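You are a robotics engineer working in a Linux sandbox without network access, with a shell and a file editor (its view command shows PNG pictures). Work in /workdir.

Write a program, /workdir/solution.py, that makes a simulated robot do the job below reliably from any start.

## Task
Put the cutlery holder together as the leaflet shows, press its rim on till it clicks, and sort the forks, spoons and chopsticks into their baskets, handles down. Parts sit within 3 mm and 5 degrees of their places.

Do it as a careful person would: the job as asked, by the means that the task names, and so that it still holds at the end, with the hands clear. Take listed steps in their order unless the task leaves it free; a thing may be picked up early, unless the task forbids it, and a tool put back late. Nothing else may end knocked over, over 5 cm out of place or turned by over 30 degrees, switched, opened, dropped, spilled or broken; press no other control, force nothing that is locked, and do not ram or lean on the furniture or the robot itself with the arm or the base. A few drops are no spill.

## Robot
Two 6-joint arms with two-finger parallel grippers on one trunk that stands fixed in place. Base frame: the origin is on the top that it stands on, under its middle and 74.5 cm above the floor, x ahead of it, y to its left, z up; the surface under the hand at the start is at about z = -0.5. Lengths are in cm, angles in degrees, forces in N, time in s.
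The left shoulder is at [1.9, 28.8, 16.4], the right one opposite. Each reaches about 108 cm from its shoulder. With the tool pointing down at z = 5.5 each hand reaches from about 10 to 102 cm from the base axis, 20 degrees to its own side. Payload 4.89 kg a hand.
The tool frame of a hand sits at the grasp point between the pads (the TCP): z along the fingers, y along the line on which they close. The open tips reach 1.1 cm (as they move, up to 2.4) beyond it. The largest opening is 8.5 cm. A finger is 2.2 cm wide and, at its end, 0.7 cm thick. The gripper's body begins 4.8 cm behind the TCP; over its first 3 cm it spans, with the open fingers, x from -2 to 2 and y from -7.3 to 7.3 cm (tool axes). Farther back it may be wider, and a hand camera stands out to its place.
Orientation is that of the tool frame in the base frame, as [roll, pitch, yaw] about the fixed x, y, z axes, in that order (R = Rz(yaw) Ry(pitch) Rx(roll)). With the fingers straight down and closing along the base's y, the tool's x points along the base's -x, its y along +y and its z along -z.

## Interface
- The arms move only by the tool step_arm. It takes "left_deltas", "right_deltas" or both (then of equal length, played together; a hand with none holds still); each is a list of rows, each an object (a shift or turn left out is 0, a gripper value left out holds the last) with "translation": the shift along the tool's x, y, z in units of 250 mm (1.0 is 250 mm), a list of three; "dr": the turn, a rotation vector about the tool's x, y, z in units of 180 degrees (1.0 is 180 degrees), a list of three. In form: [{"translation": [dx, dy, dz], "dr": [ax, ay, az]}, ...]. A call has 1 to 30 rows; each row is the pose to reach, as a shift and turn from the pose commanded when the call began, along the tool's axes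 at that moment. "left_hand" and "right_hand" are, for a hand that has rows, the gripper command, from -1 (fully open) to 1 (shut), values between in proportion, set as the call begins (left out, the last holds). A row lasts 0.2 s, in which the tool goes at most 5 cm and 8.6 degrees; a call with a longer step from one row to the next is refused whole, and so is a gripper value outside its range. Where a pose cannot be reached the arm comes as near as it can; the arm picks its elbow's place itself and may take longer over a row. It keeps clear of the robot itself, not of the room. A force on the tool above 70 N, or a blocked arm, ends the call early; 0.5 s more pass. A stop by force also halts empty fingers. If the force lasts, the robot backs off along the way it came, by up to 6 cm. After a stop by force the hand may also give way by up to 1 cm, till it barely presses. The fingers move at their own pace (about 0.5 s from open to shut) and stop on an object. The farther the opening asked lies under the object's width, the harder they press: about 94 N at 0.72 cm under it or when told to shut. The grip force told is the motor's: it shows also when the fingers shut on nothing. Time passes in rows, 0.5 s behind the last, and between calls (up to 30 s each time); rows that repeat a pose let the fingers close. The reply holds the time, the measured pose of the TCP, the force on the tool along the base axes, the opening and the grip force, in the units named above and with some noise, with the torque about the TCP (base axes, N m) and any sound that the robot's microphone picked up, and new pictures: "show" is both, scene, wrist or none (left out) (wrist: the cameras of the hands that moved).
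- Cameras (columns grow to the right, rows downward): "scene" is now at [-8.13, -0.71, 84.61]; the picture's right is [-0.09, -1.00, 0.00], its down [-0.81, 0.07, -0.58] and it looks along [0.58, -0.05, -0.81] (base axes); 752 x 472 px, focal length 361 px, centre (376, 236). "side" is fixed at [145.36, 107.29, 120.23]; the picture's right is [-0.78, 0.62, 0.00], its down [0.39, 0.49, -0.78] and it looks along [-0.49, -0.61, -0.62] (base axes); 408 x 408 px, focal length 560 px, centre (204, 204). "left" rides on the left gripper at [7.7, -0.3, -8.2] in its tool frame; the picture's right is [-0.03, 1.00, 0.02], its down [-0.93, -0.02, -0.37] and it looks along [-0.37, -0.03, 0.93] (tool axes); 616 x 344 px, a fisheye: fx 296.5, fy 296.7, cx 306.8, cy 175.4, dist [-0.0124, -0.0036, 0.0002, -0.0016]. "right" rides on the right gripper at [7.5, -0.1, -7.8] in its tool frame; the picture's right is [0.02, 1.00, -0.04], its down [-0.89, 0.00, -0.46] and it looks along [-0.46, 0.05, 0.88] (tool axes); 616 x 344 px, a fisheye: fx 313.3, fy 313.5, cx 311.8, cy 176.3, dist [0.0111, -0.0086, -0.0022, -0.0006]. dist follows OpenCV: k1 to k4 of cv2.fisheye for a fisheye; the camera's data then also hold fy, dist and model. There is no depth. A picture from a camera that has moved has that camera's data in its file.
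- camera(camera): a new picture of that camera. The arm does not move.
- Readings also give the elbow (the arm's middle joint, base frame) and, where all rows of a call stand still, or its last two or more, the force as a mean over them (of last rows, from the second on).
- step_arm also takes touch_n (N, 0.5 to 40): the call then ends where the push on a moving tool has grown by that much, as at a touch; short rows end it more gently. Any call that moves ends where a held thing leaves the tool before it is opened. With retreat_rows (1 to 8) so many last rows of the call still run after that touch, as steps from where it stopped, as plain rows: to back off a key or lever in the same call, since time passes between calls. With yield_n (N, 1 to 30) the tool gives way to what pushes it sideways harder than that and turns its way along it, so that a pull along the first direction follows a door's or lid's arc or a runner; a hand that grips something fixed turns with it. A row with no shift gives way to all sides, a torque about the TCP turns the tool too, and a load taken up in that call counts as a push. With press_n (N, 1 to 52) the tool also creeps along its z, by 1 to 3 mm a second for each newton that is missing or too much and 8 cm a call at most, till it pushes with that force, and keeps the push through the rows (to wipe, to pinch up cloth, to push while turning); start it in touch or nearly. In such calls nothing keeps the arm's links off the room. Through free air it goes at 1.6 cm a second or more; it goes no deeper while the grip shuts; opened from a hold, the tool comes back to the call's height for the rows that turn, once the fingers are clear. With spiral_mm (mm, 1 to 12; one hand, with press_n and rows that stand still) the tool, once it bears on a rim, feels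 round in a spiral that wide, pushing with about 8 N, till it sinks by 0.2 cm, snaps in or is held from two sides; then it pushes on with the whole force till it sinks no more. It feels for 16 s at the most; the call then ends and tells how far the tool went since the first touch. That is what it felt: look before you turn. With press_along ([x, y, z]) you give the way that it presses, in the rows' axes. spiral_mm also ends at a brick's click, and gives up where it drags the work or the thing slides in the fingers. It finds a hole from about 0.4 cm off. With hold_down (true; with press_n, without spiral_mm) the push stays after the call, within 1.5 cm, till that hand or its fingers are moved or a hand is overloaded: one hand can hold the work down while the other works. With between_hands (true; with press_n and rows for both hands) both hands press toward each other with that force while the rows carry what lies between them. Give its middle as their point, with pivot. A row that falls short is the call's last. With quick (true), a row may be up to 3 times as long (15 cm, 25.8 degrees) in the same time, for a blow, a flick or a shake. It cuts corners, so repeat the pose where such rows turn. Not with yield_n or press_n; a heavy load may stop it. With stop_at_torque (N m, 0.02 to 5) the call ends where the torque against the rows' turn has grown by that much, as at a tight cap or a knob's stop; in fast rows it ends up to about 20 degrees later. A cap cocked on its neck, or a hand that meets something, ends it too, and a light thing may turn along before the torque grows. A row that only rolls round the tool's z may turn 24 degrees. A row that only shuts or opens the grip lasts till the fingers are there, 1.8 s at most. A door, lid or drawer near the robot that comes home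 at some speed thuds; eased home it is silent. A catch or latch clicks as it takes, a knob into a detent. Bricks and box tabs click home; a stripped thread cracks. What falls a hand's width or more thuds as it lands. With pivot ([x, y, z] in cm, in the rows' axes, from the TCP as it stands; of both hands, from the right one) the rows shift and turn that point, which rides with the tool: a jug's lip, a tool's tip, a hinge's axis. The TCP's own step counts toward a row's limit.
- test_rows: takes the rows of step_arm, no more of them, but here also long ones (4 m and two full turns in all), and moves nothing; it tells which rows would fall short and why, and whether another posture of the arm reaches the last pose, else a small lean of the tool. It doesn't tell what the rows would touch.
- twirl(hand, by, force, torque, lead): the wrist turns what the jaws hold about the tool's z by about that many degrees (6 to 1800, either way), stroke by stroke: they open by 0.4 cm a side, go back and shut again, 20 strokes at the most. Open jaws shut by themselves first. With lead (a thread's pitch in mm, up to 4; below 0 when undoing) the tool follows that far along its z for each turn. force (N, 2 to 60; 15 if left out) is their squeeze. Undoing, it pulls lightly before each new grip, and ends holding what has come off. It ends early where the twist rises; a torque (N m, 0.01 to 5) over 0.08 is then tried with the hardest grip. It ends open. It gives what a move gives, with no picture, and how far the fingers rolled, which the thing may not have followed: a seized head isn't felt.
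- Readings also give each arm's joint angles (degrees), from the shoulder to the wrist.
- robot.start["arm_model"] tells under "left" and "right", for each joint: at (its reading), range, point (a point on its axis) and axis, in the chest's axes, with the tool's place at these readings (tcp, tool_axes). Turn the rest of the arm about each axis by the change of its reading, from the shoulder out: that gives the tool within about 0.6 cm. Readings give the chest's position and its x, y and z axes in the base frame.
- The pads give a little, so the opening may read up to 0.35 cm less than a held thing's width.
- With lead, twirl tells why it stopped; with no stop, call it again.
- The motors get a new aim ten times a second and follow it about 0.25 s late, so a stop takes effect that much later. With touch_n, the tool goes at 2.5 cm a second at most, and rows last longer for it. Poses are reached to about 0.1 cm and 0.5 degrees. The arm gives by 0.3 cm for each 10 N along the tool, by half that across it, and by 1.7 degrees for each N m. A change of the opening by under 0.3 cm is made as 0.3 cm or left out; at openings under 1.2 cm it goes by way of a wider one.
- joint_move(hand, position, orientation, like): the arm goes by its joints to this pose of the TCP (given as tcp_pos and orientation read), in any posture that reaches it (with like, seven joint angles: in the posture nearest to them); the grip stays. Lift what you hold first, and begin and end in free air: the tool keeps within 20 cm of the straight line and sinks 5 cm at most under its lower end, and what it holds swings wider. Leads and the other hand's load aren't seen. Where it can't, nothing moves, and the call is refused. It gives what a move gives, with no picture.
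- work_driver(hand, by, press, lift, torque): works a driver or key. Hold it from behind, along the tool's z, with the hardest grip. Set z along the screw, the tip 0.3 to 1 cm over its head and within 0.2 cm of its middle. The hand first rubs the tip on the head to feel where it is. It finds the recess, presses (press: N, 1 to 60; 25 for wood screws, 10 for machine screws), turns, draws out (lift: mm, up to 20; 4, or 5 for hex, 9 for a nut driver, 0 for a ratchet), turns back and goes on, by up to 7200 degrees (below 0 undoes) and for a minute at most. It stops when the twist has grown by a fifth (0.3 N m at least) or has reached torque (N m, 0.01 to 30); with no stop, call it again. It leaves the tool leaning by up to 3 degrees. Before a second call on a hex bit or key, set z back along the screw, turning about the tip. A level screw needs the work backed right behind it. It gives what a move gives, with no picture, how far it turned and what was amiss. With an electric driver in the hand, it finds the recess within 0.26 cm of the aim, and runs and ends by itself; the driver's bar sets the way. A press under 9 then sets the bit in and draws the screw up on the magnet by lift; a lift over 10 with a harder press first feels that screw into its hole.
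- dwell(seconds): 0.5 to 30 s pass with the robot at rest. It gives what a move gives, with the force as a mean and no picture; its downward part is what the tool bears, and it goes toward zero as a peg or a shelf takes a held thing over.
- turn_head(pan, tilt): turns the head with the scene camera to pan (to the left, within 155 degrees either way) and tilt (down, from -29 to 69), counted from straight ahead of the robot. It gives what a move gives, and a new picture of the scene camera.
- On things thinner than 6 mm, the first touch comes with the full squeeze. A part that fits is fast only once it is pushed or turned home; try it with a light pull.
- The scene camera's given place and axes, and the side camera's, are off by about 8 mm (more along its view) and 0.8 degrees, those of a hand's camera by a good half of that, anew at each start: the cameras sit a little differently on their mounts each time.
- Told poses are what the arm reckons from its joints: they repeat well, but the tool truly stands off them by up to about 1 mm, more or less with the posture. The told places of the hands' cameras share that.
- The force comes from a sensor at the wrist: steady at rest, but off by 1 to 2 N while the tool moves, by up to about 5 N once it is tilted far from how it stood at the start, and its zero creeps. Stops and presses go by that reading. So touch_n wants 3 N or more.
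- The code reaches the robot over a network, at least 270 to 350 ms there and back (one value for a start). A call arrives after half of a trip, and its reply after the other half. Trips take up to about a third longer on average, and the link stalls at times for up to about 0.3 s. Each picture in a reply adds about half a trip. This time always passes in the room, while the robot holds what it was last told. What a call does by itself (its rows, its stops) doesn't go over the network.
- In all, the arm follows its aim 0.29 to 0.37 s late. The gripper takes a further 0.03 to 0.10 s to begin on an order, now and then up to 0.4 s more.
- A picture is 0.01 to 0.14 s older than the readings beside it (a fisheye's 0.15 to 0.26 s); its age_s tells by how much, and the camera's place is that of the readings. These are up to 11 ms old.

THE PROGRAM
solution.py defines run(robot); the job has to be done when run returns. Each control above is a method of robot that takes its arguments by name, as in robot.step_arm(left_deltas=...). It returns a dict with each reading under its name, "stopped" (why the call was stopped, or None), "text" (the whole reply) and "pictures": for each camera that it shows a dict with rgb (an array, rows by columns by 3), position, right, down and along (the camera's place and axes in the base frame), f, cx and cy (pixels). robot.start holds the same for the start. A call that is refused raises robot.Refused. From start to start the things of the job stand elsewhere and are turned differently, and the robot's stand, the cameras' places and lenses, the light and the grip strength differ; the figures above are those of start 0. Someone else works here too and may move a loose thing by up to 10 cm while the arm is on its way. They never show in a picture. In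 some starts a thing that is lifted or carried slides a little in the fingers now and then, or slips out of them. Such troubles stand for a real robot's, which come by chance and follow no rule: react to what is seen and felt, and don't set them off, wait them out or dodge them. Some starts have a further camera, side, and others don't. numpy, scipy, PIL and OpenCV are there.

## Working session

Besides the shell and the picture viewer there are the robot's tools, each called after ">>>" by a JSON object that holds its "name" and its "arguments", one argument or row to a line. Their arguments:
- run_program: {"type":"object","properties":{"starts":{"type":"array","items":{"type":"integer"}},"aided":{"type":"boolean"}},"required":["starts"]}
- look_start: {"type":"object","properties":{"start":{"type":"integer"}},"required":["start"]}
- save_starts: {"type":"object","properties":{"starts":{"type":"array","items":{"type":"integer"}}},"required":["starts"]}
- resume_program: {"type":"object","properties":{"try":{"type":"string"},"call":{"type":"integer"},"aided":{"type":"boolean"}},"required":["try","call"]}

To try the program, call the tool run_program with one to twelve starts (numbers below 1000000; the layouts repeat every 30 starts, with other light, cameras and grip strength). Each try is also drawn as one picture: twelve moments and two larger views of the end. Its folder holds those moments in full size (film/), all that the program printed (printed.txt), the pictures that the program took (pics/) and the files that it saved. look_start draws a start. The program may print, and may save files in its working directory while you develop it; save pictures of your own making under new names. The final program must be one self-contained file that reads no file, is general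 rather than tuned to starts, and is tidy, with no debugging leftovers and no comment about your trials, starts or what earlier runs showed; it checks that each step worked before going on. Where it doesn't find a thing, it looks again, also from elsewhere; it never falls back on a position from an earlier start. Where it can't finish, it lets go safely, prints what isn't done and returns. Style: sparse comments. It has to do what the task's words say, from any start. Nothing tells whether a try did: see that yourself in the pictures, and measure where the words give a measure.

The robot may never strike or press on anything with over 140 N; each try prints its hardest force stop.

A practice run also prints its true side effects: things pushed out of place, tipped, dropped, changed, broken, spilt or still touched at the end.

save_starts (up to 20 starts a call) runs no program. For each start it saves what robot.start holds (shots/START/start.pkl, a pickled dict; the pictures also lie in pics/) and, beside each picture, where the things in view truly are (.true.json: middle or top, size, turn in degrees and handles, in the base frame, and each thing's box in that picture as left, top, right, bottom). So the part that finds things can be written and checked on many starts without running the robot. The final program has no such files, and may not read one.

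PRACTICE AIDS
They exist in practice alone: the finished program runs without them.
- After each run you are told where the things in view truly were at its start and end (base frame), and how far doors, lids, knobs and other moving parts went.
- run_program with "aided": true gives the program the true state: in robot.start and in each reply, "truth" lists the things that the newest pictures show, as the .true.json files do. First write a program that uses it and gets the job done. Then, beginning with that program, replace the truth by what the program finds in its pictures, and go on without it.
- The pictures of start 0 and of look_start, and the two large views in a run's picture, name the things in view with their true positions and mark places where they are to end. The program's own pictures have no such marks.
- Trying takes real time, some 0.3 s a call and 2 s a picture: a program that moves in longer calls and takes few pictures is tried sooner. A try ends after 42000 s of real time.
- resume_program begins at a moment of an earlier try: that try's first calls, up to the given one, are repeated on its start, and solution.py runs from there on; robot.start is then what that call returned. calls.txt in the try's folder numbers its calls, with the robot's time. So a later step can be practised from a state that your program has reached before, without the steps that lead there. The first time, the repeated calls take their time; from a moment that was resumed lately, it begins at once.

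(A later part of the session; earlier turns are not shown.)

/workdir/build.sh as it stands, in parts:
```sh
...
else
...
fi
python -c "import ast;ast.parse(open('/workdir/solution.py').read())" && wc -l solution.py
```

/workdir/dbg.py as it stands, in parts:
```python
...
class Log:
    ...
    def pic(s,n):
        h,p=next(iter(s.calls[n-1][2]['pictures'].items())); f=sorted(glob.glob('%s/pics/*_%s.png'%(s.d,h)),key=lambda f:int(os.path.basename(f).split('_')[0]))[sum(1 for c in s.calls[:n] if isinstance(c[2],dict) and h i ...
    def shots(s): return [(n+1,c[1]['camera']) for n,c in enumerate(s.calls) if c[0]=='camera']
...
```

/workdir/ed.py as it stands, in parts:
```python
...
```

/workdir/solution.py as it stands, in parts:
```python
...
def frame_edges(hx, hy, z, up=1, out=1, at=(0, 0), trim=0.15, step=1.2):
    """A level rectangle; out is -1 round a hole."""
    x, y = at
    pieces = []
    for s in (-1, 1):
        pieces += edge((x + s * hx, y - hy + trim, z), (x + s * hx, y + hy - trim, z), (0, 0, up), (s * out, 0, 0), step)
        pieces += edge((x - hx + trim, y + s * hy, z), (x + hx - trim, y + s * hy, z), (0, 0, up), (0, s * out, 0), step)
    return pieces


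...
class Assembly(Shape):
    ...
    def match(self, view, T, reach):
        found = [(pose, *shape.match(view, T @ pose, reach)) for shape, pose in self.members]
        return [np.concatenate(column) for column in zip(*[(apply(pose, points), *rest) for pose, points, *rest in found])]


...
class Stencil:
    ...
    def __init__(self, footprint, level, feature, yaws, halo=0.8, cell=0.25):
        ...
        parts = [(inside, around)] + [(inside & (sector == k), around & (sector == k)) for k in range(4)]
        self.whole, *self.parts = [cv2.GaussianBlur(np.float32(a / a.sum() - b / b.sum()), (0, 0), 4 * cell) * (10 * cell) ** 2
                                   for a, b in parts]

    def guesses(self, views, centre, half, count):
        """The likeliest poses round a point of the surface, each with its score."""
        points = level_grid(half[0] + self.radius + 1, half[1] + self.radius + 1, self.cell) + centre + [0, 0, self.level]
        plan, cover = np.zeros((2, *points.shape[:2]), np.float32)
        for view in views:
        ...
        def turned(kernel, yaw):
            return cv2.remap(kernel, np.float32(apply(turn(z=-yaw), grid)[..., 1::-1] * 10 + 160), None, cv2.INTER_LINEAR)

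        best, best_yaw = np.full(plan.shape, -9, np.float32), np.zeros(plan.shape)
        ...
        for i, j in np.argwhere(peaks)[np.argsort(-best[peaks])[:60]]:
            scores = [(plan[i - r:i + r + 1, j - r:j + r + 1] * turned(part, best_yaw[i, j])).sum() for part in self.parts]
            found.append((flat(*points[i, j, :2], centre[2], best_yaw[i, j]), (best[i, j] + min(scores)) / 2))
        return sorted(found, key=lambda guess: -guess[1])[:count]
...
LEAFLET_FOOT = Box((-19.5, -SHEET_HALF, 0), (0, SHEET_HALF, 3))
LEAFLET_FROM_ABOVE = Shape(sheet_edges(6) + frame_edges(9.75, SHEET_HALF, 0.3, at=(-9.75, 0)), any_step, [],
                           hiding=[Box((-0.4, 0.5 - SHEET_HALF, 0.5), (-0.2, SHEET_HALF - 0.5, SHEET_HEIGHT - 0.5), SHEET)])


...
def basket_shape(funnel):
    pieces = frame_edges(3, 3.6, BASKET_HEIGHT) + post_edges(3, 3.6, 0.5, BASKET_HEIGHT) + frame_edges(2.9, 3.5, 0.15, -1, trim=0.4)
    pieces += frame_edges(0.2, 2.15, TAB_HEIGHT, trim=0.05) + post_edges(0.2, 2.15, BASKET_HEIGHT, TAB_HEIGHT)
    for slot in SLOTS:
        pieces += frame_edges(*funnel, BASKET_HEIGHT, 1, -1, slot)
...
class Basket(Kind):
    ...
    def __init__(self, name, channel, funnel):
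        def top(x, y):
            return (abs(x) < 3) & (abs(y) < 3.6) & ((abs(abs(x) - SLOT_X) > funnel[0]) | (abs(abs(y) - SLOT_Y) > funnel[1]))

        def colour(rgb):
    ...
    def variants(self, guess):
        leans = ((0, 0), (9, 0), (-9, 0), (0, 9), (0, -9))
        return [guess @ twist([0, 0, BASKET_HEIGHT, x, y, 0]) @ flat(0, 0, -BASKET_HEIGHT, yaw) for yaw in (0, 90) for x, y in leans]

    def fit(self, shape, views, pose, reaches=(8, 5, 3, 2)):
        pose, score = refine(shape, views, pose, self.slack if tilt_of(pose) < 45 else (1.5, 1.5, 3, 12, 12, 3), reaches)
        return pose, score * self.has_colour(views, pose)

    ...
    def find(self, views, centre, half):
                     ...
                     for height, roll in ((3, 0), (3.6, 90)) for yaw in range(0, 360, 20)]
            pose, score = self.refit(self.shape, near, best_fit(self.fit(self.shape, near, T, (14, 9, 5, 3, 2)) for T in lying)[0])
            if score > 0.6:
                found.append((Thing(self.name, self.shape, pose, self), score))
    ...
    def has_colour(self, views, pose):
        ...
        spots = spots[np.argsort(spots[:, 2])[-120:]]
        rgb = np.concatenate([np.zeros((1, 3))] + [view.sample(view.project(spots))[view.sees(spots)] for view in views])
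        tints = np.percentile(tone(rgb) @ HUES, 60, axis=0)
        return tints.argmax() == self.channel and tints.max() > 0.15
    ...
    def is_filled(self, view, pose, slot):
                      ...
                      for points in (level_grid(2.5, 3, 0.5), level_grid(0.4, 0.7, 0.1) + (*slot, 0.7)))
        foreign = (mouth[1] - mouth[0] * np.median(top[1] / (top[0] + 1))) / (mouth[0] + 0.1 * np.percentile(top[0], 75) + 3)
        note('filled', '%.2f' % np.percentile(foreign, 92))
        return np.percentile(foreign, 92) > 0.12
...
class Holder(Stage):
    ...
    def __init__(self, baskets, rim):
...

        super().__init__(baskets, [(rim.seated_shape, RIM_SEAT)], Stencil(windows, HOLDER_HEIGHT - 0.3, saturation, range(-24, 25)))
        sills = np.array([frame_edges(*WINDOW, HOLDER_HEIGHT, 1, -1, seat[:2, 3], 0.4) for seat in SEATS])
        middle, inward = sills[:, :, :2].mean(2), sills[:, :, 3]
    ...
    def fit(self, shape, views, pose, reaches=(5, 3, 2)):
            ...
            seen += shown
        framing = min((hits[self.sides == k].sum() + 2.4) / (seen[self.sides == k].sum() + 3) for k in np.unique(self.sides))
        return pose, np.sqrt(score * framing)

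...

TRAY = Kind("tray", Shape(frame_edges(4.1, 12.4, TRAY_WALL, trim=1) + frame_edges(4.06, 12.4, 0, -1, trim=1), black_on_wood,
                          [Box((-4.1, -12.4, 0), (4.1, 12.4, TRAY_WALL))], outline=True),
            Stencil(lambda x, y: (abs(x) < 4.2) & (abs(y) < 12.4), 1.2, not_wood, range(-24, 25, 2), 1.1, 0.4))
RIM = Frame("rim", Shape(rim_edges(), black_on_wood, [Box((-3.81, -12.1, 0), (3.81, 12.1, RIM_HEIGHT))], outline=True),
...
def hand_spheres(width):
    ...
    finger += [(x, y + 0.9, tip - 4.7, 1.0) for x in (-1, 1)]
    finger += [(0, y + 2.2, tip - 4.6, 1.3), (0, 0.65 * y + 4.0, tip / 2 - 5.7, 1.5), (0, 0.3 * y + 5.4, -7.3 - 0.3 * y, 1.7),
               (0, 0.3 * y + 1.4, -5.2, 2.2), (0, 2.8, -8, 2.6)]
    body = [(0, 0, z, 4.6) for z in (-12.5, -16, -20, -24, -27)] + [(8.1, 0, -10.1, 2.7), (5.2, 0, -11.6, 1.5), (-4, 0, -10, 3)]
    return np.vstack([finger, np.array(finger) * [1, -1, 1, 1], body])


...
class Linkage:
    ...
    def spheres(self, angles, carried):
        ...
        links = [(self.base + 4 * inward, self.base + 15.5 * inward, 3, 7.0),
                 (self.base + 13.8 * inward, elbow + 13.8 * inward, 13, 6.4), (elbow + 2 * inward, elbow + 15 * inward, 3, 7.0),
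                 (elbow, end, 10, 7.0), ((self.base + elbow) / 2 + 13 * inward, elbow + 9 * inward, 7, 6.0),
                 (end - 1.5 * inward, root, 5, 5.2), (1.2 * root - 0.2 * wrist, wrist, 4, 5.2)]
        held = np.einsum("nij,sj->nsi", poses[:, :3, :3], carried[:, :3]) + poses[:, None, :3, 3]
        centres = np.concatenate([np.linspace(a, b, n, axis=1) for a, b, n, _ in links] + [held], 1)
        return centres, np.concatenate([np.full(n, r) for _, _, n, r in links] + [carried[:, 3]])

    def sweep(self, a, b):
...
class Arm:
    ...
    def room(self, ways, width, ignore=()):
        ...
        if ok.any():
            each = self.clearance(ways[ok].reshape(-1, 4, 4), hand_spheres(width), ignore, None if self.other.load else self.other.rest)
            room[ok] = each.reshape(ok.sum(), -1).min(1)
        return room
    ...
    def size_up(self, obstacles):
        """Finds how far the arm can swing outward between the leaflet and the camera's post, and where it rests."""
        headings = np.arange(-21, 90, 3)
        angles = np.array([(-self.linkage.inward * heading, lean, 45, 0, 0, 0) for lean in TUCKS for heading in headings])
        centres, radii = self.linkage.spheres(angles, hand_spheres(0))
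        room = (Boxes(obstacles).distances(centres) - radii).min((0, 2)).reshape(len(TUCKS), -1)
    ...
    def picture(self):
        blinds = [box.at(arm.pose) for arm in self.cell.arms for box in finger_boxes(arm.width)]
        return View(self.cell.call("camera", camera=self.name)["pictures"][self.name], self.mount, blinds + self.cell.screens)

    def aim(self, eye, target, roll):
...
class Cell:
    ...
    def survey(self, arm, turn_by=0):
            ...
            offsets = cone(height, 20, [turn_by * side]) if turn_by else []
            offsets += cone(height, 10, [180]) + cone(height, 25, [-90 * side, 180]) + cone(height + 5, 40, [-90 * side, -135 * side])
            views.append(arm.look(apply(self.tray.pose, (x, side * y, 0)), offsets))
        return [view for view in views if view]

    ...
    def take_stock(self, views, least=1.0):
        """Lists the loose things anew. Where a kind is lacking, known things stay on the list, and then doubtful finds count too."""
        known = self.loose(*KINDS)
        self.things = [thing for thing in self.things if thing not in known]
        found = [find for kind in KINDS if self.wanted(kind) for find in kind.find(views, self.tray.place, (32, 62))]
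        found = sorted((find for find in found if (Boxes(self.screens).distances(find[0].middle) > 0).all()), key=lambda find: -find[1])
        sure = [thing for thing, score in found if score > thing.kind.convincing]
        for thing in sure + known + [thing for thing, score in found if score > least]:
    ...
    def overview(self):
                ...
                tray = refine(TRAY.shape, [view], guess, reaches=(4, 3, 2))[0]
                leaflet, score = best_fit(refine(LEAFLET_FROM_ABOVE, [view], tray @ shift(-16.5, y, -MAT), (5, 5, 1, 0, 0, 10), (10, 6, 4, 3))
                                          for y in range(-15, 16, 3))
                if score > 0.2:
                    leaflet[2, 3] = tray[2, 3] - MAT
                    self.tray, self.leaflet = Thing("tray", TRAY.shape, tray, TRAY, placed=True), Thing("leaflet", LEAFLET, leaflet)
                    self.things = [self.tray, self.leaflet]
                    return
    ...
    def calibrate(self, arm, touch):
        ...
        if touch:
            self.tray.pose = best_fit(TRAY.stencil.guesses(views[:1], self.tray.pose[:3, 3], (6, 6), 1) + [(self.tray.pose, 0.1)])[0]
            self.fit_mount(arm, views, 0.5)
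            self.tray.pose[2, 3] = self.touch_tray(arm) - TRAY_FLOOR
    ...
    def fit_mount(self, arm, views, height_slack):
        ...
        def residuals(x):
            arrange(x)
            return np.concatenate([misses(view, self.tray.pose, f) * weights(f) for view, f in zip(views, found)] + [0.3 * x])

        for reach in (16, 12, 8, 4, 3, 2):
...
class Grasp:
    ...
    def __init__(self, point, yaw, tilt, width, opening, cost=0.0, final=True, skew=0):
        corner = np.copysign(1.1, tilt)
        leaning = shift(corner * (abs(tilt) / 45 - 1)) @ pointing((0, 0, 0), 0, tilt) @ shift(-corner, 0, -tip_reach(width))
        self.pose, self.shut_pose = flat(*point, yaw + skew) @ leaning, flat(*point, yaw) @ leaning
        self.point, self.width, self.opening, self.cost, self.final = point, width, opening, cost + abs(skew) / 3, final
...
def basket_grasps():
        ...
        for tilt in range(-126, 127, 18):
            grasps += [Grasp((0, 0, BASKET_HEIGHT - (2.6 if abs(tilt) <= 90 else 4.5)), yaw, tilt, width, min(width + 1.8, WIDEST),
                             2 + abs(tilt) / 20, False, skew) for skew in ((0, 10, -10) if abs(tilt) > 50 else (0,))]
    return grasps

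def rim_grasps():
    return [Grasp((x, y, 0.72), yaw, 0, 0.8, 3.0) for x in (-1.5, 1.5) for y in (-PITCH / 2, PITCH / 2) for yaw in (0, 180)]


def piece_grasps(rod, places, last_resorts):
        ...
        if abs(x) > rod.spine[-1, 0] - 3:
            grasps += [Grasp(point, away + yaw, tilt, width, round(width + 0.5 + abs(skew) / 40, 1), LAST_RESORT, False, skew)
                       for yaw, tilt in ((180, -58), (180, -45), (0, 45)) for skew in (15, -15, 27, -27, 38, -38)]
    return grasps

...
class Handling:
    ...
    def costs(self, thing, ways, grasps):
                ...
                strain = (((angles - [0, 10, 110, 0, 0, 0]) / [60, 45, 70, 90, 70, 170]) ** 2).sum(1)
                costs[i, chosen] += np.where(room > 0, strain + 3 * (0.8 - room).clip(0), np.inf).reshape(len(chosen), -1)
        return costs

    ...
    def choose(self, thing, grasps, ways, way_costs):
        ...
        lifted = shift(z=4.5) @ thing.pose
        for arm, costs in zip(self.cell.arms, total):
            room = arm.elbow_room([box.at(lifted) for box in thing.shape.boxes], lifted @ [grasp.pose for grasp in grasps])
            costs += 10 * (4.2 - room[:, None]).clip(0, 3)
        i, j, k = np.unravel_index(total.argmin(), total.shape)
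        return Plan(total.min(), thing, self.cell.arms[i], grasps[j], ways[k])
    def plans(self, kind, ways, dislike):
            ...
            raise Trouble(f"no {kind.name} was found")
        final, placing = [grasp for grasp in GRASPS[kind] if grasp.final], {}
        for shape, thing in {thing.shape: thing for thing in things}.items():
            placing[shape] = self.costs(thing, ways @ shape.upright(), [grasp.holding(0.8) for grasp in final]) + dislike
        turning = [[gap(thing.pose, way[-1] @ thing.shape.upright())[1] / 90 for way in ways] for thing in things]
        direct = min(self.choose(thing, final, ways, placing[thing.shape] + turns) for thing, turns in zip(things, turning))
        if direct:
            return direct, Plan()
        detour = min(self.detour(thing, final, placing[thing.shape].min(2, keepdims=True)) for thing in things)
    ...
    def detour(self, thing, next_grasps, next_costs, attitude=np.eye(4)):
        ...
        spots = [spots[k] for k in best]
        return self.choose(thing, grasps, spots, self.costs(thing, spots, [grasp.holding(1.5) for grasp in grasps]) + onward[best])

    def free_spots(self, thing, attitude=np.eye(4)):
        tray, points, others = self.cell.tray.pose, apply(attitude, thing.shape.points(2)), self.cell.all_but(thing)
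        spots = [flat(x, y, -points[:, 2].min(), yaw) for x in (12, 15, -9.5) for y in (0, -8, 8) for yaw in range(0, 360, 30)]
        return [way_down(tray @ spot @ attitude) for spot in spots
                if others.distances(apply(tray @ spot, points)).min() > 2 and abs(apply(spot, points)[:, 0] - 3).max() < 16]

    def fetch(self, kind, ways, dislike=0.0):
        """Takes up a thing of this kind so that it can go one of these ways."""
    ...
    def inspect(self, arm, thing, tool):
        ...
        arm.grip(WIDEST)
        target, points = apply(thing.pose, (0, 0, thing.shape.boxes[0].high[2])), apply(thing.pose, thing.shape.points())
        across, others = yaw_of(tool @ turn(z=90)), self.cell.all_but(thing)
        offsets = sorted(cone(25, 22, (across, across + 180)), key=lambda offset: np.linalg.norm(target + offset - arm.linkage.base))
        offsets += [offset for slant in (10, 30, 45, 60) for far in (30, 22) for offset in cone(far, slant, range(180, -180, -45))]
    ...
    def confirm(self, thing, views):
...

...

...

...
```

```bash
cd /workdir && cat > /tmp/a.py <<'E'
from ed import *
sub(20,'''        pieces += edge((x + s * hx, y - hy + trim, z), (x + s * hx, y + hy - trim, z), (0, 0, up), (s * out, 0, 0), step)
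        pieces += edge((x - hx + trim, y + s * hy, z), (x + hx - trim, y + s * hy, z), (0, 0, up), (0, s * out, 0), step)
''','''        pieces += edge((x + s * hx, y - hy + trim, z), (x + s * hx, y + hy - trim, z), face, (s * out, 0, 0), step)
        pieces += edge((x - hx + trim, y + s * hy, z), (x + hx - trim, y + s * hy, z), face, (0, s * out, 0), step)
''')
sub(20,'''    x, y = at
    pieces = []
''','''    x, y = at
    pieces, face = [], (0, 0, up)
''')
sub(20,'''        return [np.concatenate(column) for column in zip(*[(apply(pose, points), *rest) for pose, points, *rest in found])]
''','''        found = [(apply(pose, points), *rest) for pose, points, *rest in found]
        return [np.concatenate(column) for column in zip(*found)]
''')
sub(25,'''        self.whole, *self.parts = [cv2.GaussianBlur(np.float32(a / a.sum() - b / b.sum()), (0, 0), 4 * cell) * (10 * cell) ** 2
                                   for a, b in parts]
''','''        kernels = [np.float32(a / a.sum() - b / b.sum()) for a, b in parts]
        self.whole, *self.parts = [cv2.GaussianBlur(kernel, (0, 0), 4 * cell) * (10 * cell) ** 2 for kernel in kernels]
''')
sub(25,'''        points = level_grid(half[0] + self.radius + 1, half[1] + self.radius + 1, self.cell) + centre + [0, 0, self.level]
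''','''        points = level_grid(*np.add(half, self.radius) + 1, self.cell) + centre + [0, 0, self.level]
''')
sub(25,'''            return cv2.remap(kernel, np.float32(apply(turn(z=-yaw), grid)[..., 1::-1] * 10 + 160), None, cv2.INTER_LINEAR)
''','''            pixels = np.float32(apply(turn(z=-yaw), grid)[..., 1::-1] * 10 + 160)
            return cv2.remap(kernel, pixels, None, cv2.INTER_LINEAR)
''')
sub(25,'''            scores = [(plan[i - r:i + r + 1, j - r:j + r + 1] * turned(part, best_yaw[i, j])).sum() for part in self.parts]
''','''            patch = plan[i - r:i + r + 1, j - r:j + r + 1]
            scores = [(patch * turned(part, best_yaw[i, j])).sum() for part in self.parts]
''')
sub(30,'''LEAFLET_FROM_ABOVE = Shape(sheet_edges(6) + frame_edges(9.75, SHEET_HALF, 0.3, at=(-9.75, 0)), any_step, [],
                           hiding=[Box((-0.4, 0.5 - SHEET_HALF, 0.5), (-0.2, SHEET_HALF - 0.5, SHEET_HEIGHT - 0.5), SHEET)])
''','''SHEET_CORE = Box((-0.4, 0.5 - SHEET_HALF, 0.5), (-0.2, SHEET_HALF - 0.5, SHEET_HEIGHT - 0.5), SHEET)
LEAFLET_FROM_ABOVE = Shape(sheet_edges(6) + frame_edges(9.75, SHEET_HALF, 0.3, at=(-9.75, 0)), any_step, [],
                           hiding=[SHEET_CORE])
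''')
sub(30,'''    pieces = frame_edges(3, 3.6, BASKET_HEIGHT) + post_edges(3, 3.6, 0.5, BASKET_HEIGHT) + frame_edges(2.9, 3.5, 0.15, -1, trim=0.4)
''','''    pieces = frame_edges(3, 3.6, BASKET_HEIGHT) + post_edges(3, 3.6, 0.5, BASKET_HEIGHT)
    pieces += frame_edges(2.9, 3.5, 0.15, -1, trim=0.4)
''')
sub(30,'''            return (abs(x) < 3) & (abs(y) < 3.6) & ((abs(abs(x) - SLOT_X) > funnel[0]) | (abs(abs(y) - SLOT_Y) > funnel[1]))
''','''            mouths = (abs(abs(x) - SLOT_X) <= funnel[0]) & (abs(abs(y) - SLOT_Y) <= funnel[1])
            return (abs(x) < 3) & (abs(y) < 3.6) & ~mouths
''')
sub(30,'''        return [guess @ twist([0, 0, BASKET_HEIGHT, x, y, 0]) @ flat(0, 0, -BASKET_HEIGHT, yaw) for yaw in (0, 90) for x, y in leans]
''','''        return [guess @ twist([0, 0, BASKET_HEIGHT, x, y, 0]) @ flat(0, 0, -BASKET_HEIGHT, yaw)
                for yaw in (0, 90) for x, y in leans]
''')
sub(30,'''        pose, score = refine(shape, views, pose, self.slack if tilt_of(pose) < 45 else (1.5, 1.5, 3, 12, 12, 3), reaches)
''','''        slack = self.slack if tilt_of(pose) < 45 else (1.5, 1.5, 3, 12, 12, 3)
        pose, score = refine(shape, views, pose, slack, reaches)
''')
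sub(30,'''            pose, score = self.refit(self.shape, near, best_fit(self.fit(self.shape, near, T, (14, 9, 5, 3, 2)) for T in lying)[0])
''','''            pose, _ = best_fit(self.fit(self.shape, near, T, (14, 9, 5, 3, 2)) for T in lying)
            pose, score = self.refit(self.shape, near, pose)
''')
sub(30,'''        rgb = np.concatenate([np.zeros((1, 3))] + [view.sample(view.project(spots))[view.sees(spots)] for view in views])
''','''        rgb = np.vstack([np.zeros(3)] + [view.sample(view.project(spots))[view.sees(spots)] for view in views])
''')
sub(30,'''        foreign = (mouth[1] - mouth[0] * np.median(top[1] / (top[0] + 1))) / (mouth[0] + 0.1 * np.percentile(top[0], 75) + 3)
''','''        own_mix = np.median(top[1] / (top[0] + 1))
        foreign = (mouth[1] - mouth[0] * own_mix) / (mouth[0] + 0.1 * np.percentile(top[0], 75) + 3)
''')
sub(30,'''        super().__init__(baskets, [(rim.seated_shape, RIM_SEAT)], Stencil(windows, HOLDER_HEIGHT - 0.3, saturation, range(-24, 25)))
''','''        stencil = Stencil(windows, HOLDER_HEIGHT - 0.3, saturation, range(-24, 25))
        super().__init__(baskets, [(rim.seated_shape, RIM_SEAT)], stencil)
''')
sub(30,'''        framing = min((hits[self.sides == k].sum() + 2.4) / (seen[self.sides == k].sum() + 3) for k in np.unique(self.sides))
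''','''        sides = [self.sides == k for k in np.unique(self.sides)]
        framing = min((hits[side].sum() + 2.4) / (seen[side].sum() + 3) for side in sides)
''')
sub(30,'''TRAY = Kind("tray", Shape(frame_edges(4.1, 12.4, TRAY_WALL, trim=1) + frame_edges(4.06, 12.4, 0, -1, trim=1), black_on_wood,
                          [Box((-4.1, -12.4, 0), (4.1, 12.4, TRAY_WALL))], outline=True),
''','''TRAY = Kind("tray", Shape(frame_edges(4.1, 12.4, TRAY_WALL, trim=1) + frame_edges(4.06, 12.4, 0, -1, trim=1),
                          black_on_wood, [Box((-4.1, -12.4, 0), (4.1, 12.4, TRAY_WALL))], outline=True),
''')
sub(40,'''    finger += [(0, y + 2.2, tip - 4.6, 1.3), (0, 0.65 * y + 4.0, tip / 2 - 5.7, 1.5), (0, 0.3 * y + 5.4, -7.3 - 0.3 * y, 1.7),
               (0, 0.3 * y + 1.4, -5.2, 2.2), (0, 2.8, -8, 2.6)]
    body = [(0, 0, z, 4.6) for z in (-12.5, -16, -20, -24, -27)] + [(8.1, 0, -10.1, 2.7), (5.2, 0, -11.6, 1.5), (-4, 0, -10, 3)]
''','''    finger += [(0, y + 2.2, tip - 4.6, 1.3), (0, 0.65 * y + 4.0, tip / 2 - 5.7, 1.5),
               (0, 0.3 * y + 5.4, -7.3 - 0.3 * y, 1.7), (0, 0.3 * y + 1.4, -5.2, 2.2), (0, 2.8, -8, 2.6)]
    body = [(0, 0, z, 4.6) for z in (-12.5, -16, -20, -24, -27)]
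    body += [(8.1, 0, -10.1, 2.7), (5.2, 0, -11.6, 1.5), (-4, 0, -10, 3)]
''')
sub(40,'''                 (self.base + 13.8 * inward, elbow + 13.8 * inward, 13, 6.4), (elbow + 2 * inward, elbow + 15 * inward, 3, 7.0),
                 (elbow, end, 10, 7.0), ((self.base + elbow) / 2 + 13 * inward, elbow + 9 * inward, 7, 6.0),
                 (end - 1.5 * inward, root, 5, 5.2), (1.2 * root - 0.2 * wrist, wrist, 4, 5.2)]
''','''                 (self.base + 13.8 * inward, elbow + 13.8 * inward, 13, 6.4),
                 (elbow + 2 * inward, elbow + 15 * inward, 3, 7.0),
                 (elbow, end, 10, 7.0),
                 ((self.base + elbow) / 2 + 13 * inward, elbow + 9 * inward, 7, 6.0),
                 (end - 1.5 * inward, root, 5, 5.2),
                 (1.2 * root - 0.2 * wrist, wrist, 4, 5.2)]
''')
sub(40,'''            each = self.clearance(ways[ok].reshape(-1, 4, 4), hand_spheres(width), ignore, None if self.other.load else self.other.rest)
''','''            partner = None if self.other.load else self.other.rest
            each = self.clearance(ways[ok].reshape(-1, 4, 4), hand_spheres(width), ignore, partner)
''')
sub(40,'''        headings = np.arange(-21, 90, 3)
        angles = np.array([(-self.linkage.inward * heading, lean, 45, 0, 0, 0) for lean in TUCKS for heading in headings])
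''','''        headings, outward = np.arange(-21, 90, 3), -self.linkage.inward
        angles = np.array([(outward * heading, lean, 45, 0, 0, 0) for lean in TUCKS for heading in headings])
''')
sub(40,'''        return View(self.cell.call("camera", camera=self.name)["pictures"][self.name], self.mount, blinds + self.cell.screens)
''','''        picture = self.cell.call("camera", camera=self.name)["pictures"][self.name]
        return View(picture, self.mount, blinds + self.cell.screens)
''')
sub(50,'''            offsets += cone(height, 10, [180]) + cone(height, 25, [-90 * side, 180]) + cone(height + 5, 40, [-90 * side, -135 * side])
''','''            offsets += cone(height, 10, [180]) + cone(height, 25, [-90 * side, 180])
            offsets += cone(height + 5, 40, [-90 * side, -135 * side])
''')
sub(50,'''        """Lists the loose things anew. Where a kind is lacking, known things stay on the list, and then doubtful finds count too."""
''','''        """Lists the loose things anew. Where a kind is lacking, known things stay, and then doubtful finds count."""
''')
sub(50,'''        found = sorted((find for find in found if (Boxes(self.screens).distances(find[0].middle) > 0).all()), key=lambda find: -find[1])
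''','''        found = [(thing, score) for thing, score in found if (Boxes(self.screens).distances(thing.middle) > 0).all()]
        found.sort(key=lambda find: -find[1])
''')
sub(50,'''                leaflet, score = best_fit(refine(LEAFLET_FROM_ABOVE, [view], tray @ shift(-16.5, y, -MAT), (5, 5, 1, 0, 0, 10), (10, 6, 4, 3))
                                          for y in range(-15, 16, 3))
''','''                guesses = [tray @ shift(-16.5, y, -MAT) for y in range(-15, 16, 3)]
                leaflet, score = best_fit(refine(LEAFLET_FROM_ABOVE, [view], guess, (5, 5, 1, 0, 0, 10), (10, 6, 4, 3))
                                          for guess in guesses)
''')
sub(50,'''                    self.tray, self.leaflet = Thing("tray", TRAY.shape, tray, TRAY, placed=True), Thing("leaflet", LEAFLET, leaflet)
''','''                    self.tray = Thing("tray", TRAY.shape, tray, TRAY, placed=True)
                    self.leaflet = Thing("leaflet", LEAFLET, leaflet)
''')
sub(50,'''            self.tray.pose = best_fit(TRAY.stencil.guesses(views[:1], self.tray.pose[:3, 3], (6, 6), 1) + [(self.tray.pose, 0.1)])[0]
''','''            guesses = TRAY.stencil.guesses(views[:1], self.tray.place, (6, 6), 1)
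            self.tray.pose = best_fit(guesses + [(self.tray.pose, 0.1)])[0]
''')
sub(50,'''            return np.concatenate([misses(view, self.tray.pose, f) * weights(f) for view, f in zip(views, found)] + [0.3 * x])
''','''            errors = [misses(view, self.tray.pose, edges) * weights(edges) for view, edges in zip(views, found)]
            return np.concatenate(errors + [0.3 * x])
''')
sub(55,'''        leaning = shift(corner * (abs(tilt) / 45 - 1)) @ pointing((0, 0, 0), 0, tilt) @ shift(-corner, 0, -tip_reach(width))
''','''        leaning = pointing((corner * (abs(tilt) / 45 - 1), 0, 0), 0, tilt) @ shift(-corner, 0, -tip_reach(width))
''')
sub(55,'''            grasps += [Grasp((0, 0, BASKET_HEIGHT - (2.6 if abs(tilt) <= 90 else 4.5)), yaw, tilt, width, min(width + 1.8, WIDEST),
                             2 + abs(tilt) / 20, False, skew) for skew in ((0, 10, -10) if abs(tilt) > 50 else (0,))]
''','''            point = (0, 0, BASKET_HEIGHT - (2.6 if abs(tilt) <= 90 else 4.5))
            grasps += [Grasp(point, yaw, tilt, width, min(width + 1.8, WIDEST), 2 + abs(tilt) / 20, False, skew)
                       for skew in ((0, 10, -10) if abs(tilt) > 50 else (0,))]
''')
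sub(55,'''    return [Grasp((x, y, 0.72), yaw, 0, 0.8, 3.0) for x in (-1.5, 1.5) for y in (-PITCH / 2, PITCH / 2) for yaw in (0, 180)]
''','''    return [Grasp((x, y, 0.72), yaw, 0, 0.8, 3.0)
            for x in (-1.5, 1.5) for y in (-PITCH / 2, PITCH / 2) for yaw in (0, 180)]
''')
sub(55,'''            grasps += [Grasp(point, away + yaw, tilt, width, round(width + 0.5 + abs(skew) / 40, 1), LAST_RESORT, False, skew)
                       for yaw, tilt in ((180, -58), (180, -45), (0, 45)) for skew in (15, -15, 27, -27, 38, -38)]
''','''            openings = {skew: round(width + 0.5 + abs(skew) / 40, 1) for skew in (15, -15, 27, -27, 38, -38)}
            grasps += [Grasp(point, away + yaw, tilt, width, opening, LAST_RESORT, False, skew)
                       for yaw, tilt in ((180, -58), (180, -45), (0, 45)) for skew, opening in openings.items()]
''')
sub(60,'''                costs[i, chosen] += np.where(room > 0, strain + 3 * (0.8 - room).clip(0), np.inf).reshape(len(chosen), -1)
''','''                tightness = np.where(room > 0, 3 * (0.8 - room).clip(0), np.inf)
                costs[i, chosen] += (strain + tightness).reshape(len(chosen), -1)
''')
sub(60,'''        for arm, costs in zip(self.cell.arms, total):
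            room = arm.elbow_room([box.at(lifted) for box in thing.shape.boxes], lifted @ [grasp.pose for grasp in grasps])
            costs += 10 * (4.2 - room[:, None]).clip(0, 3)
''','''        boxes, tools = [box.at(lifted) for box in thing.shape.boxes], lifted @ [grasp.pose for grasp in grasps]
        for arm, costs in zip(self.cell.arms, total):
            costs += 10 * (4.2 - arm.elbow_room(boxes, tools)[:, None]).clip(0, 3)
''')
sub(60,'''        final, placing = [grasp for grasp in GRASPS[kind] if grasp.final], {}
        for shape, thing in {thing.shape: thing for thing in things}.items():
            placing[shape] = self.costs(thing, ways @ shape.upright(), [grasp.holding(0.8) for grasp in final]) + dislike
''','''        final = [grasp for grasp in GRASPS[kind] if grasp.final]
        placing = {shape: self.costs(thing, ways @ shape.upright(), [grasp.holding(0.8) for grasp in final]) + dislike
                   for shape, thing in {thing.shape: thing for thing in things}.items()}
''')
sub(60,'''        direct = min(self.choose(thing, final, ways, placing[thing.shape] + turns) for thing, turns in zip(things, turning))
''','''        direct = min(self.choose(thing, final, ways, placing[thing.shape] + turns)
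                     for thing, turns in zip(things, turning))
''')
sub(60,'''        return self.choose(thing, grasps, spots, self.costs(thing, spots, [grasp.holding(1.5) for grasp in grasps]) + onward[best])
''','''        laying = self.costs(thing, spots, [grasp.holding(1.5) for grasp in grasps])
        return self.choose(thing, grasps, spots, laying + onward[best])
''')
sub(60,'''        spots = [flat(x, y, -points[:, 2].min(), yaw) for x in (12, 15, -9.5) for y in (0, -8, 8) for yaw in range(0, 360, 30)]
        return [way_down(tray @ spot @ attitude) for spot in spots
                if others.distances(apply(tray @ spot, points)).min() > 2 and abs(apply(spot, points)[:, 0] - 3).max() < 16]
''','''        spots = [flat(x, y, -points[:, 2].min(), yaw)
                 for x in (12, 15, -9.5) for y in (0, -8, 8) for yaw in range(0, 360, 30)]
        on_mat = [tray @ spot for spot in spots if abs(apply(spot, points)[:, 0] - 3).max() < 16]
        return [way_down(spot @ attitude) for spot in on_mat if others.distances(apply(spot, points)).min() > 2]
''')
sub(60,'''        target, points = apply(thing.pose, (0, 0, thing.shape.boxes[0].high[2])), apply(thing.pose, thing.shape.points())
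        across, others = yaw_of(tool @ turn(z=90)), self.cell.all_but(thing)
        offsets = sorted(cone(25, 22, (across, across + 180)), key=lambda offset: np.linalg.norm(target + offset - arm.linkage.base))
        offsets += [offset for slant in (10, 30, 45, 60) for far in (30, 22) for offset in cone(far, slant, range(180, -180, -45))]
''','''        target, across = apply(thing.pose, (0, 0, thing.shape.boxes[0].high[2])), yaw_of(tool @ turn(z=90))
        points, others = apply(thing.pose, thing.shape.points()), self.cell.all_but(thing)
        offsets = cone(25, 22, (across, across + 180))
        offsets.sort(key=lambda offset: np.linalg.norm(target + offset - arm.linkage.base))
        offsets += [offset for slant in (10, 30, 45, 60) for far in (30, 22)
                    for offset in cone(far, slant, range(180, -180, -45))]
''')
sub(60,'''        """Fits the thing to close views. False if it lies well off where it was seen, on its other face, or is of another kind."""
''','''        """Fits the thing to close views. False if it lies elsewhere, on its other face, or is of another kind."""
''')
sub(60,'''            arm.hold, arm.source = twist([error[0, 3], 0, error[2, 3], 0, rotvec(error)[1], 0]) @ inv(grasp.shut_pose), arm.pose
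''','''            arm.hold = twist([error[0, 3], 0, error[2, 3], 0, rotvec(error)[1], 0]) @ inv(grasp.shut_pose)
            arm.source = arm.pose
''')
sub(60,'''            fits = [refine(face.on_any_ground(), views, pose, slack, reaches) for reaches in ((4, 3, 2), (9, 6, 3, 2), (16, 10, 6, 3, 2))]
''','''            fits = [refine(face.on_any_ground(), views, pose, slack, reaches)
                    for reaches in ((4, 3, 2), (9, 6, 3, 2), (16, 10, 6, 3, 2))]
''')
sub(60,'''                slides = [twist([x, 0, z + 1, 0, pitch, 0]) @ shift(z=-1) for x in (-0.7, 0, 0.7) for z in (-0.7, 0, 0.7) for pitch in range(-24, 25, 8)]
''','''                slides = [twist([x, 0, z + 1, 0, pitch, 0]) @ shift(z=-1)
                          for x in (-0.7, 0, 0.7) for z in (-0.7, 0, 0.7) for pitch in range(-24, 25, 8)]
''')
sub(60,'''                options.append(Plan(replan().cost + np.minimum(rest, 10).sum() + 2 * bool(distance) + abs(distance) / 8, way=goal))
''','''                bother = 2 * bool(distance) + abs(distance) / 8
                options.append(Plan(replan().cost + np.minimum(rest, 10).sum() + bother, way=goal))
''')
sub(60,'''                self.set_down(arm, [arm.source] + [way[-1] @ inv(arm.hold) for way in self.free_spots(arm.load)], 4 + 1.7 * overhang)
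''','''                elsewhere = [way[-1] @ inv(arm.hold) for way in self.free_spots(arm.load)]
                self.set_down(arm, [arm.source, *elsewhere], 4 + 1.7 * overhang)
''')
sub(60,'''            tools = [self.cell.tray.pose @ pointing((0, y, HOLDER_HEIGHT + tip_reach(0)), yaw) for yaw in (0, 90, 180, 270)]
            tool = tools[(arm.effort(tools) + 999 * (arm.room([[shift(z=3) @ tool] for tool in tools], 0) < 0)).argmin()]
''','''            tools = [self.cell.tray.pose @ pointing((0, y, HOLDER_HEIGHT + tip_reach(0)), yaw)
                     for yaw in (0, 90, 180, 270)]
            blocked = arm.room([[shift(z=3) @ tool] for tool in tools], 0) < 0
            tool = tools[(arm.effort(tools) + 999 * blocked).argmin()]
''')
sub(60,'''        arm, way = self.fetch(kind, [self.way_in(seat @ shift(*slot), swing, lean) for swing in swings], abs(swings) / 4)
''','''        ways = [self.way_in(seat @ shift(*slot), swing, lean) for swing in swings]
        arm, way = self.fetch(kind, ways, abs(swings) / 4)
''')
sub(60,'''        """Lets go and draws back level, just over the basket's tab, so that a head resting on the fingers slides off."""
''','''        """Lets go and draws back level over the basket's tab, so that a head resting on the fingers slides off."""
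''')
sub(60,'''        over_tab = (apply(arm.pose, fingers[:, :3])[:, 2] - fingers[:, 3]).min() - (self.cell.level + TRAY_FLOOR + TAB_HEIGHT)
''','''        lowest = (apply(arm.pose, fingers[:, :3])[:, 2] - fingers[:, 3]).min()
        over_tab = lowest - (self.cell.level + TRAY_FLOOR + TAB_HEIGHT)
''')
sub(60,'''        steps = [Step(f"fitting the {kind.name}", partial(self.place_part, kind, seat, height), partial(self.part_is_home, kind, seat))
''','''        steps = [Step(f"fitting the {kind.name}", partial(self.place_part, kind, seat, height),
                      partial(self.part_is_home, kind, seat))
''')
E
./py /tmp/a.py; for f in src/*.py; do awk -v f=$(basename $f) 'length>120 && $0 !~ /^ *note\(/ {print f":"NR":"length": "$0}' $f; done
cat > same.py <<'E'
# same.py RUN: runs solution.py (final build) against a dev log and reports the largest difference in the calls' arguments
from dbg import Log
import sys, numpy as np
class End(BaseException): pass
def nums(x):
    if isinstance(x,dict): return [v for k in sorted(x) for v in nums(x[k])]
    if isinstance(x,(list,tuple)): return [v for y in x for v in nums(y)]
    return [] if isinstance(x,str) else [float(x)]
class Rep:
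    class Refused(Exception): pass
    def __init__(s,L): s.L,s.k,s.start,s.worst=L,0,L.start,0
    def __getattr__(s,name):
        if name.startswith('__'): raise AttributeError(name)
        def f(**k):
            s.k+=1; c=s.L.calls[s.k-1]; a,b=nums(k),nums(c[1])
            if c[0]!=name or len(a)!=len(b): print('differs at',s.k,name,c[0]); raise End
            s.worst=max([s.worst,*abs(np.subtract(a,b))]); r=dict(c[2])
            if r['pictures']: r['pictures']=dict([s.L.pic(s.k)])
            return r
        return f
for run in sys.argv[1:]:
    G={}; exec(open('/workdir/solution.py').read(),G); R=Rep(Log(run))
    try: G['run'](R)
    except End: pass
    print(run,R.k,len(R.L.calls),R.worst)
E
./build.sh final; (./py same.py 033_start208 &  ./py same.py 033_start204; wait)
```

```text
1986 solution.py
The holder is assembled and the cutlery is sorted.
033_start204 703 703 0
The holder is assembled and the cutlery is sorted.
033_start208 784 784 0
```

```bash
cd /workdir && ./build.sh final && python - <<'E'
import ast,collections,re
src=open('solution.py').read(); t=ast.parse(src)
loads=collections.Counter()
for n in ast.walk(t):
    if isinstance(n,ast.Name) and isinstance(n.ctx,ast.Load): loads[n.id]+=1
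    if isinstance(n,ast.Attribute) and isinstance(n.ctx,ast.Load): loads[n.attr]+=1
for n in ast.walk(t):
    if isinstance(n,(ast.FunctionDef,ast.ClassDef)) and not loads[n.name] and not n.name.startswith('__'): print('unused def',n.name)
    if isinstance(n,ast.Attribute) and isinstance(n.ctx,ast.Store) and not loads[n.attr]: print('unused attr',n.attr)
    if isinstance(n,ast.Name) and isinstance(n.ctx,ast.Store) and not loads[n.id] and n.id!='_': print('unused name',n.id)
    if isinstance(n,ast.FunctionDef):
        l={m.id for m in ast.walk(n) if isinstance(m,ast.Name) and isinstance(m.ctx,ast.Load)}
        for m in ast.walk(n):
            if isinstance(m,ast.Name) and isinstance(m.ctx,ast.Store) and m.id not in l and m.id!='_': print('unused local',n.name,m.id)
        for a in n.args.args:
            if a.arg not in l and a.arg!='self': print('unused arg',n.name,a.arg)
print(re.findall(r'\bnote\b|\bps\(|_tb|open\(|pickle',src))
E
./build.sh dev
```

```text
1986 solution.py
unused local choose costs
unused local choose costs
[]
2072 solution.py
```

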